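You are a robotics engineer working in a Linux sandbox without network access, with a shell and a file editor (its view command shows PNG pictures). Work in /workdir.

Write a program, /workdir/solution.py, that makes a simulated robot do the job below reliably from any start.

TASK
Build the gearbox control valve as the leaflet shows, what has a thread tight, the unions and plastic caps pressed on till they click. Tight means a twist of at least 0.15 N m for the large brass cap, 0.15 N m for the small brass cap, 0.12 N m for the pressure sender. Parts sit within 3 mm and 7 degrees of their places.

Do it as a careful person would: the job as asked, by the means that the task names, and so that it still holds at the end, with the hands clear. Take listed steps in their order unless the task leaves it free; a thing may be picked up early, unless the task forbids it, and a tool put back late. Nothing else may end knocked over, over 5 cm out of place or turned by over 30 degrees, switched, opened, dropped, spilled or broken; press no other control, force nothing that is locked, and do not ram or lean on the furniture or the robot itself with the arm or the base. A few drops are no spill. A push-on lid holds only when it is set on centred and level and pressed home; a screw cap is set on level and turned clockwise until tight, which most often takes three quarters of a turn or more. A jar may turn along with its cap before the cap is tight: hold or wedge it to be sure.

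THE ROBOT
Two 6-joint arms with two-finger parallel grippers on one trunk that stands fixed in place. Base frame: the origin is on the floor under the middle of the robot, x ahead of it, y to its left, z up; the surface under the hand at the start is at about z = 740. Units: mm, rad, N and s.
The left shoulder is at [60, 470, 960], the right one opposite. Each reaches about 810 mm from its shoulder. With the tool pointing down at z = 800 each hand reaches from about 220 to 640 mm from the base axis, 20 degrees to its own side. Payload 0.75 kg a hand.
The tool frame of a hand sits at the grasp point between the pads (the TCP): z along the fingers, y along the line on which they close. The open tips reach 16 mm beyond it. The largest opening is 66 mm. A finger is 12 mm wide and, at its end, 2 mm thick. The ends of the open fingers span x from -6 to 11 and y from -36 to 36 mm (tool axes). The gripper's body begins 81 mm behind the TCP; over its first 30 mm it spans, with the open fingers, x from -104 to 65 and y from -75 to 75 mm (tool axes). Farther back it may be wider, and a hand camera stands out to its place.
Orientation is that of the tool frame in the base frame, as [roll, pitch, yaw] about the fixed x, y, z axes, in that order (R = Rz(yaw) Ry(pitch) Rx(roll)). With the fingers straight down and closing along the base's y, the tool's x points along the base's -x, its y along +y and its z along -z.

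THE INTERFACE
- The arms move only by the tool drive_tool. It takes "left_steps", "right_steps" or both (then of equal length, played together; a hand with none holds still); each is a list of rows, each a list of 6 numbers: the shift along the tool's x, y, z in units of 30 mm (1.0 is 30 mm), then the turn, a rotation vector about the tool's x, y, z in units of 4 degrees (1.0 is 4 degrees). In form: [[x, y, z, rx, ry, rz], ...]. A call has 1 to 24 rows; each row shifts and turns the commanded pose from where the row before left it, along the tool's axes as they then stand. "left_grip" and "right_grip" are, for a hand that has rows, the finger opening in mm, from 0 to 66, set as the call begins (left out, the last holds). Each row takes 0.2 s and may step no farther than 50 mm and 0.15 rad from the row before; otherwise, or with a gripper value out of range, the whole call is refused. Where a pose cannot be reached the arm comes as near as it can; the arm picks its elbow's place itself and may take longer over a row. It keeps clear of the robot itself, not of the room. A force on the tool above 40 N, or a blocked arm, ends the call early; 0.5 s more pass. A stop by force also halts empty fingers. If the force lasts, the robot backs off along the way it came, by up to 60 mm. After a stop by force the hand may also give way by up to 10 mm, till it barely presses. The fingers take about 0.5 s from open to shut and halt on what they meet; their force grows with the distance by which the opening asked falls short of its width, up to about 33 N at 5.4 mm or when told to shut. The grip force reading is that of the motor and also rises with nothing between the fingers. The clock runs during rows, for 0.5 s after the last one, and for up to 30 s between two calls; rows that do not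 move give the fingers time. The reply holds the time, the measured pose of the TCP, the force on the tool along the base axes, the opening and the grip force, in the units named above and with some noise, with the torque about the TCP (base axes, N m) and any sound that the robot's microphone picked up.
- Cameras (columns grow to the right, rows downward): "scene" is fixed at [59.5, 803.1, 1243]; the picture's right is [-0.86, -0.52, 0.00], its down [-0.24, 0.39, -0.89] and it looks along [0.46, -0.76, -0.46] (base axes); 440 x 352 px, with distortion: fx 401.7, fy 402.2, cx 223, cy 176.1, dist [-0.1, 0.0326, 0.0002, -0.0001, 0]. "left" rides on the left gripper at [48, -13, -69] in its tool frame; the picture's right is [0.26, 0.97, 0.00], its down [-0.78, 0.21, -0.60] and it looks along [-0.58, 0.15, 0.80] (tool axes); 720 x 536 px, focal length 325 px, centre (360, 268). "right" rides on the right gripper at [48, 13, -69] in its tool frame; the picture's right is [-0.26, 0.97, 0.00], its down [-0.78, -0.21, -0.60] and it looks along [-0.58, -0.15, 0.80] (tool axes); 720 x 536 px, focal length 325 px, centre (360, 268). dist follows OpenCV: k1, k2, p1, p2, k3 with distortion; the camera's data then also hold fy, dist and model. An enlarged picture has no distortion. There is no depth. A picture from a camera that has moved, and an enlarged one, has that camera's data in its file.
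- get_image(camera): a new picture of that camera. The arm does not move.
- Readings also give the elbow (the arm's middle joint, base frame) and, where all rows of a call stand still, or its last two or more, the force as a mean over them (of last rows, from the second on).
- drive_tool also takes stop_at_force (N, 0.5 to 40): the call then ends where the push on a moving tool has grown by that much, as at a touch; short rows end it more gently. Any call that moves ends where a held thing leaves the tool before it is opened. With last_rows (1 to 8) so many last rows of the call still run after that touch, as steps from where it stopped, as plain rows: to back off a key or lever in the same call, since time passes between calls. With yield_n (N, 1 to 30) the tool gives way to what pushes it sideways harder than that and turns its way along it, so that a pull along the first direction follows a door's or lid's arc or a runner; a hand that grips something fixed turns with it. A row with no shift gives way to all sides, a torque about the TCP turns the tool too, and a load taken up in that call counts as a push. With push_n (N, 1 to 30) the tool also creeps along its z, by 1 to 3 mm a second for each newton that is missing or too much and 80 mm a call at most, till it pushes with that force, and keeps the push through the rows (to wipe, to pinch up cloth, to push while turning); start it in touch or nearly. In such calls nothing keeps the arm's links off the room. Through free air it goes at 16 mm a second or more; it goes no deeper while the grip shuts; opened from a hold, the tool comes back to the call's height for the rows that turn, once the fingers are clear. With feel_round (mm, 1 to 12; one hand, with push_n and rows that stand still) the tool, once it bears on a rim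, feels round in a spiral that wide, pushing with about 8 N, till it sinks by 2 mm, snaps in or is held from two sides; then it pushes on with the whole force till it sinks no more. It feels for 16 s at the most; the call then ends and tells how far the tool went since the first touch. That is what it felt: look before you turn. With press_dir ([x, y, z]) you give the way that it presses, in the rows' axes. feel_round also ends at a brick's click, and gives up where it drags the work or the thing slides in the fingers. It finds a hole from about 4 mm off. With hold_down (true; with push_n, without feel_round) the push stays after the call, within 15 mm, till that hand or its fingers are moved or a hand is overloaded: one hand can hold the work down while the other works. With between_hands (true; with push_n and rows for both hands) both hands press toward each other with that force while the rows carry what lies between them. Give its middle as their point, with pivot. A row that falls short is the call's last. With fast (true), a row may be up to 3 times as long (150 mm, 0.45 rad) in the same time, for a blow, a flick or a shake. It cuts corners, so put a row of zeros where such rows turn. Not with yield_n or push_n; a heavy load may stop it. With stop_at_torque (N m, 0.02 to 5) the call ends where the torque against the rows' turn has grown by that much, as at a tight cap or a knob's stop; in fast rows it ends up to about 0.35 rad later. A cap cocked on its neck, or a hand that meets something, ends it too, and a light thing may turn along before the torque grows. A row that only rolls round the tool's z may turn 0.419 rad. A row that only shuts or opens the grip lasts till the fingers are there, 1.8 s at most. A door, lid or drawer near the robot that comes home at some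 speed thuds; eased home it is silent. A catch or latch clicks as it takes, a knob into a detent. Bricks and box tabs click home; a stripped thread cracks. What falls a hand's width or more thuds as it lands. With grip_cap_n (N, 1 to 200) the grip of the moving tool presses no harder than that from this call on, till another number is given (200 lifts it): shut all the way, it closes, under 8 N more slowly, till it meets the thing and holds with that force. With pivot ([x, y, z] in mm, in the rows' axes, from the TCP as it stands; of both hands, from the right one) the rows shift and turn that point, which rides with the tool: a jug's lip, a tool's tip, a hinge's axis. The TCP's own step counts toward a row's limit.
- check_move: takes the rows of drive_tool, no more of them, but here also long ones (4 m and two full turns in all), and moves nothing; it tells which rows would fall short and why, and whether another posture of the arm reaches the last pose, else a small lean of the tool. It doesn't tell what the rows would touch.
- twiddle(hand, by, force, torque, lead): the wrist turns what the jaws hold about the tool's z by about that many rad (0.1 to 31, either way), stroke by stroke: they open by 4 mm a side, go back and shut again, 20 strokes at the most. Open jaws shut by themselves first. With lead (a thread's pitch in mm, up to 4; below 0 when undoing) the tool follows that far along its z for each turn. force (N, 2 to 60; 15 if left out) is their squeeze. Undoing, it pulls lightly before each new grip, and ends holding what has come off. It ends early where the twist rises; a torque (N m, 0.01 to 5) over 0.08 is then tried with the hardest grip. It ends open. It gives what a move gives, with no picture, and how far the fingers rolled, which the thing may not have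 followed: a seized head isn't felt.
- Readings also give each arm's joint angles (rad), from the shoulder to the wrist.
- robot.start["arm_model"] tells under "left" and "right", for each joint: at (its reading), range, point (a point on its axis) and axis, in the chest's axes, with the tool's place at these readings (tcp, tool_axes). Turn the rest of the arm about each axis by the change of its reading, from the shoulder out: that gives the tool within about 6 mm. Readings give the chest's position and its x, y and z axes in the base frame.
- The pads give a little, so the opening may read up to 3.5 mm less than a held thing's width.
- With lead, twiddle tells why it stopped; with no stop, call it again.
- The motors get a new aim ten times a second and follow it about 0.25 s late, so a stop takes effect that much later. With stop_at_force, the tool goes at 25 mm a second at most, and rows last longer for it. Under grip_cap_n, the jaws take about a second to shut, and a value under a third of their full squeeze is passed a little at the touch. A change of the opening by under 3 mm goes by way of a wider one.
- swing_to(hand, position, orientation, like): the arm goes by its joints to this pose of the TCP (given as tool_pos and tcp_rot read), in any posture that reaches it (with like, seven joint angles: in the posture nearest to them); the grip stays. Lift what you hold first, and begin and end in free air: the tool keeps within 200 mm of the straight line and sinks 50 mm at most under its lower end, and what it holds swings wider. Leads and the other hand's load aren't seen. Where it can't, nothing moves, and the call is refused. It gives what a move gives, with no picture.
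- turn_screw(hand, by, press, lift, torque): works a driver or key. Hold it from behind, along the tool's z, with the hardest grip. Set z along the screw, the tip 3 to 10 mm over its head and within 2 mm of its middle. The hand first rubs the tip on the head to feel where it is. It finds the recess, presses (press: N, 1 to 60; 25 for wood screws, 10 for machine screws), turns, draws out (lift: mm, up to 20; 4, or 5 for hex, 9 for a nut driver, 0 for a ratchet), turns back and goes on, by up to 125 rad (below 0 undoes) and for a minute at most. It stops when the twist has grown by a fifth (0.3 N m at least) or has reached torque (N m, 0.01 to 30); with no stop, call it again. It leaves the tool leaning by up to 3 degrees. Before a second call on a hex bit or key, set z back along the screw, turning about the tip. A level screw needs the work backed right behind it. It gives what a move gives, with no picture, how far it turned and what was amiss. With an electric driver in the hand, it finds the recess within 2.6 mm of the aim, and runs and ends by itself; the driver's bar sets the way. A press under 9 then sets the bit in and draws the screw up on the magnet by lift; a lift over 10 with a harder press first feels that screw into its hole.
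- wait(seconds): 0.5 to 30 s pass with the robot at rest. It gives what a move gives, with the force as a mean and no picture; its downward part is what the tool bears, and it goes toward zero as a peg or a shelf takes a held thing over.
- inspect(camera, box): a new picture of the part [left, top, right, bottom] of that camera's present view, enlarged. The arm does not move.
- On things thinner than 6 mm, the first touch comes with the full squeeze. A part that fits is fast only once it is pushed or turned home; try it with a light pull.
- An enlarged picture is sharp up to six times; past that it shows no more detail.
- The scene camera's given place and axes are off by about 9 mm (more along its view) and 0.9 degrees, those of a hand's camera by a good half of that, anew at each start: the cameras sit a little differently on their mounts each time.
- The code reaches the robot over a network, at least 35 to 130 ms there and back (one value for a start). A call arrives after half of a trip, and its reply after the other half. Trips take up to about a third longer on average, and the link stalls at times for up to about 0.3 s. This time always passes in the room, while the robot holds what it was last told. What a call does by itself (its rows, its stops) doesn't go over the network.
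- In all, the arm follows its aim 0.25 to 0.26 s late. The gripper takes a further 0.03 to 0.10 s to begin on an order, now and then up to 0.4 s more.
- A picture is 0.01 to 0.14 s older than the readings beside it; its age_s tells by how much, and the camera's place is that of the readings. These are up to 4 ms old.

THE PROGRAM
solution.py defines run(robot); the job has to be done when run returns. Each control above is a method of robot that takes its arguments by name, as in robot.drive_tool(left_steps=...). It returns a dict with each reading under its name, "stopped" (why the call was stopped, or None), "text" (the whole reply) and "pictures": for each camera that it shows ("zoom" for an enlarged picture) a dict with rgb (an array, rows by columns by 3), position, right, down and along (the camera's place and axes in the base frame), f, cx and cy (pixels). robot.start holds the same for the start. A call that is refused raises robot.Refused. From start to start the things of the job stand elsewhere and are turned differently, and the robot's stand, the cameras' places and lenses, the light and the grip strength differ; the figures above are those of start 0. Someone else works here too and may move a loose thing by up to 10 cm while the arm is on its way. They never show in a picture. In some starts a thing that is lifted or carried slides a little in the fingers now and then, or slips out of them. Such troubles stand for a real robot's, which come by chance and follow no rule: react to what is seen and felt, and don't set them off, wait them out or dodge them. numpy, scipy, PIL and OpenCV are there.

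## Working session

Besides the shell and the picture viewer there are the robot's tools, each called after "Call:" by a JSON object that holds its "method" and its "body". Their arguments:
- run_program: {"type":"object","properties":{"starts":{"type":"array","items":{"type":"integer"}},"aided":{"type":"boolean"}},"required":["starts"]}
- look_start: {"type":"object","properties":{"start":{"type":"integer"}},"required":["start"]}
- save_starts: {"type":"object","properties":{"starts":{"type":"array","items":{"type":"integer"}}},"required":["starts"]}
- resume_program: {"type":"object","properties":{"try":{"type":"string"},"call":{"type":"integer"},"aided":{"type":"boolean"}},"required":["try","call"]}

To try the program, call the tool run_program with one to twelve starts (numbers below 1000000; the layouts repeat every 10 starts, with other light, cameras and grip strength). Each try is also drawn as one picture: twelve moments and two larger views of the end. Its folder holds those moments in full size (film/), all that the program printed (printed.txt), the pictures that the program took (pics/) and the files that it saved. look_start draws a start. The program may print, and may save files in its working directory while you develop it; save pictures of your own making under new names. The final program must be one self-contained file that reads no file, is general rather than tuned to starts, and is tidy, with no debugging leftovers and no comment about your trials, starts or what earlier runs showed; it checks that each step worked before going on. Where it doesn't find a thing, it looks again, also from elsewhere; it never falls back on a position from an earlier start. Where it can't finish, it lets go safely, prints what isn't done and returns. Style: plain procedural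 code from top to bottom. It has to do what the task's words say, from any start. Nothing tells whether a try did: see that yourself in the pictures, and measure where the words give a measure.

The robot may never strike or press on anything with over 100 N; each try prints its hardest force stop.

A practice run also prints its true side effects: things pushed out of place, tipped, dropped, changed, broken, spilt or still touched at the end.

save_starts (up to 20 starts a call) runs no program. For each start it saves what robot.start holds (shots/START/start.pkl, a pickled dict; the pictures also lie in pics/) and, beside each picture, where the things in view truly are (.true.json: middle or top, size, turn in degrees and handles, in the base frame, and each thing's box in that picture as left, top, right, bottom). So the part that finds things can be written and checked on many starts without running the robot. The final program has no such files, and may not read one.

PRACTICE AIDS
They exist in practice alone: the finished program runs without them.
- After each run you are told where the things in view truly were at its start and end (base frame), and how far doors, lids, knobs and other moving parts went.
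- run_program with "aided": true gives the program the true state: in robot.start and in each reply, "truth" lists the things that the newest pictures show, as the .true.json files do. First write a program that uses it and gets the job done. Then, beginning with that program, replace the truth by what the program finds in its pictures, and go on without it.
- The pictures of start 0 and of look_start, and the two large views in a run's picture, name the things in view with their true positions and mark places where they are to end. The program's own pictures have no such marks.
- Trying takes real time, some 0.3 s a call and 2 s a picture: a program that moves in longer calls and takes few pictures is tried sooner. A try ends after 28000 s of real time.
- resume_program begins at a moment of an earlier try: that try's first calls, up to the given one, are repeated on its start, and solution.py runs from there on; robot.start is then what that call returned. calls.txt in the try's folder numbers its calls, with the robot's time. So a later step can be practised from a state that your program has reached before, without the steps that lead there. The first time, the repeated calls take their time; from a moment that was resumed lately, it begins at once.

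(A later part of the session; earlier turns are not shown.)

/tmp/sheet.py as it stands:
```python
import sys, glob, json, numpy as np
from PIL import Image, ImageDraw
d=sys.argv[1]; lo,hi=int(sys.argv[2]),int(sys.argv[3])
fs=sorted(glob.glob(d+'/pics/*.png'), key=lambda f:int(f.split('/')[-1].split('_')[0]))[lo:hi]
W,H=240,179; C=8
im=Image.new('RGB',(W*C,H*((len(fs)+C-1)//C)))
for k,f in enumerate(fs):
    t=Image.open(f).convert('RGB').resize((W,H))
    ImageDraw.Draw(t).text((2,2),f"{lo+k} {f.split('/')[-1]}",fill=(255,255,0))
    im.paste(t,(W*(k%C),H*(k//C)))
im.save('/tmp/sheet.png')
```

View /tmp/hid0.png

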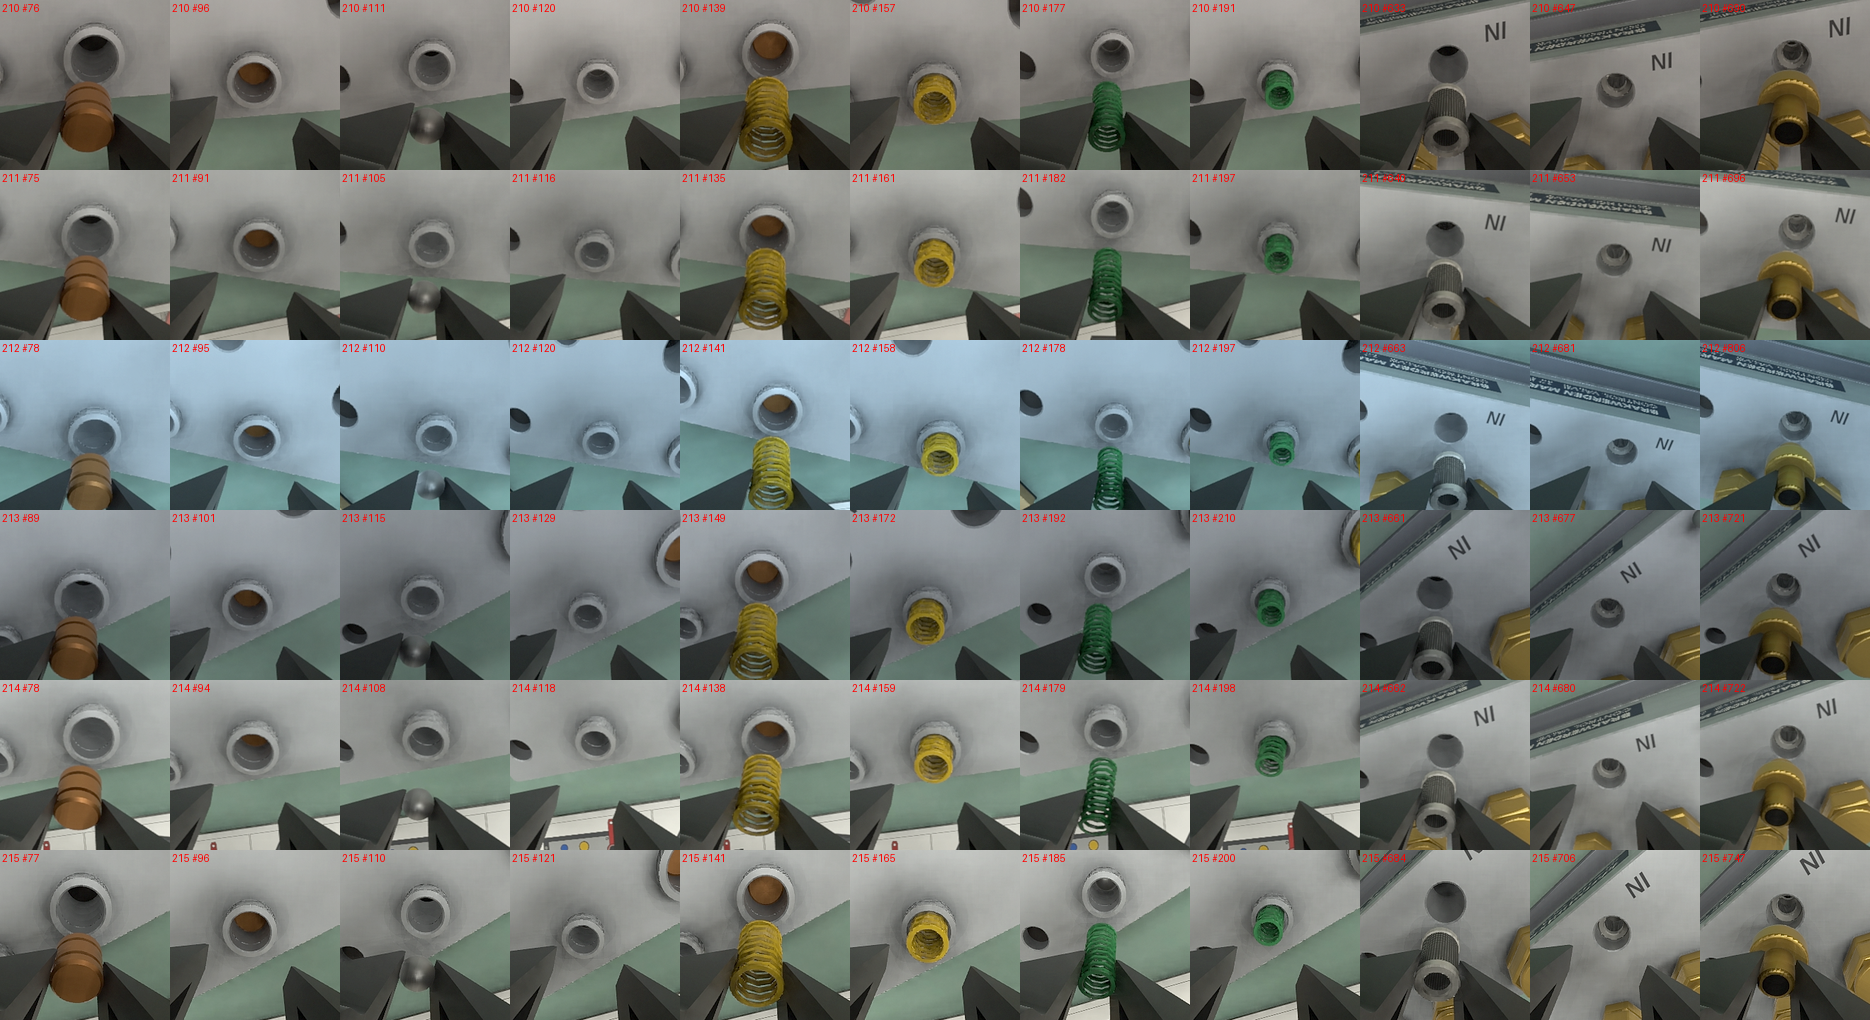

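View /tmp/hid1.png

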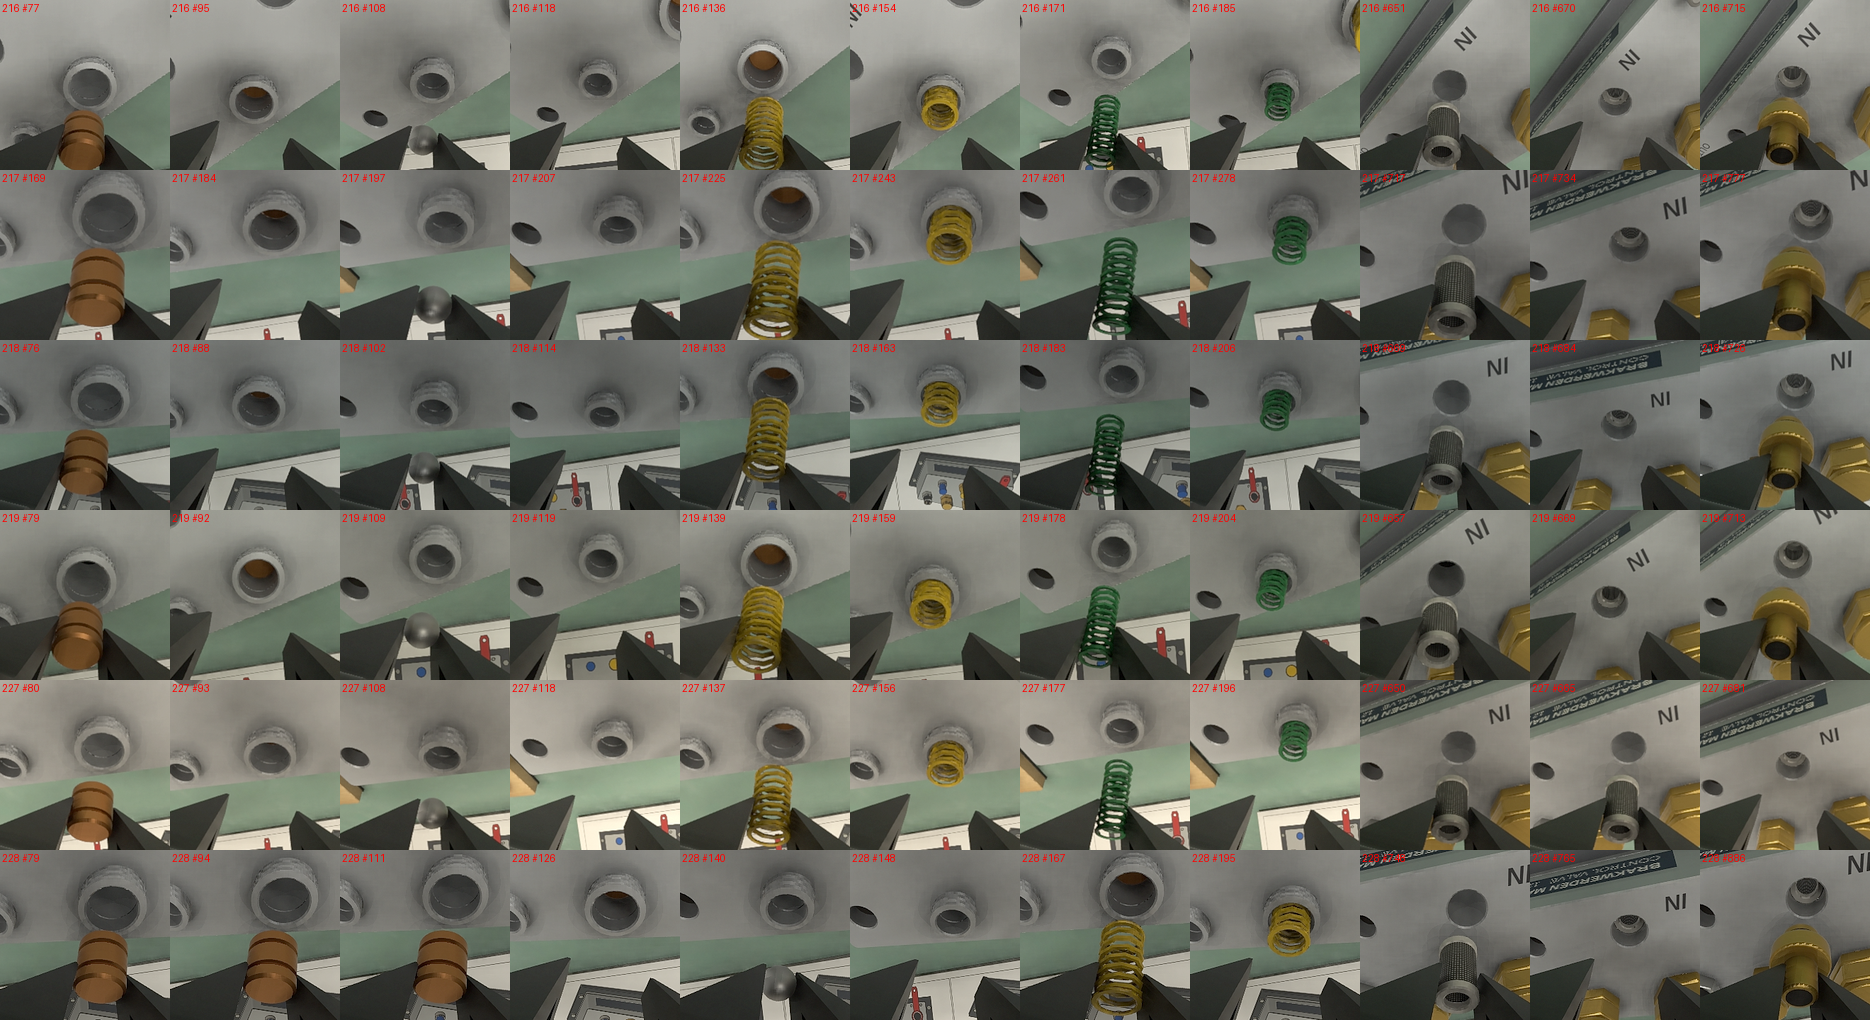

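```bash
cd /workdir; python3 /tmp/sheet.py runs/027_start228 34 58; cmp solution.py runs/027_start228/solution.py && echo "solution.py is the file that ran"; grep -nE "open\(|truth|DEV|import (os|sys|pickle|json)" solution.py
```

```text
solution.py is the file that ran
```

View /tmp/sheet.png

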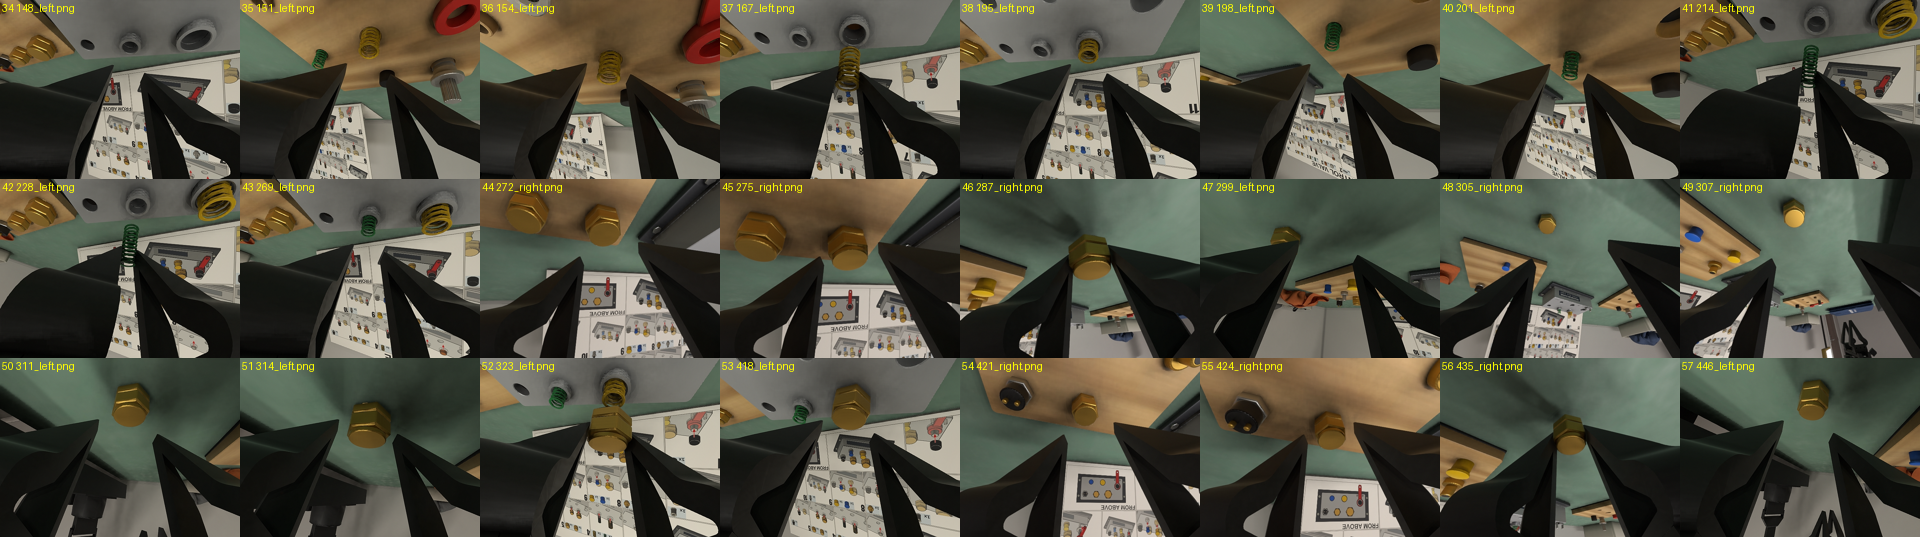

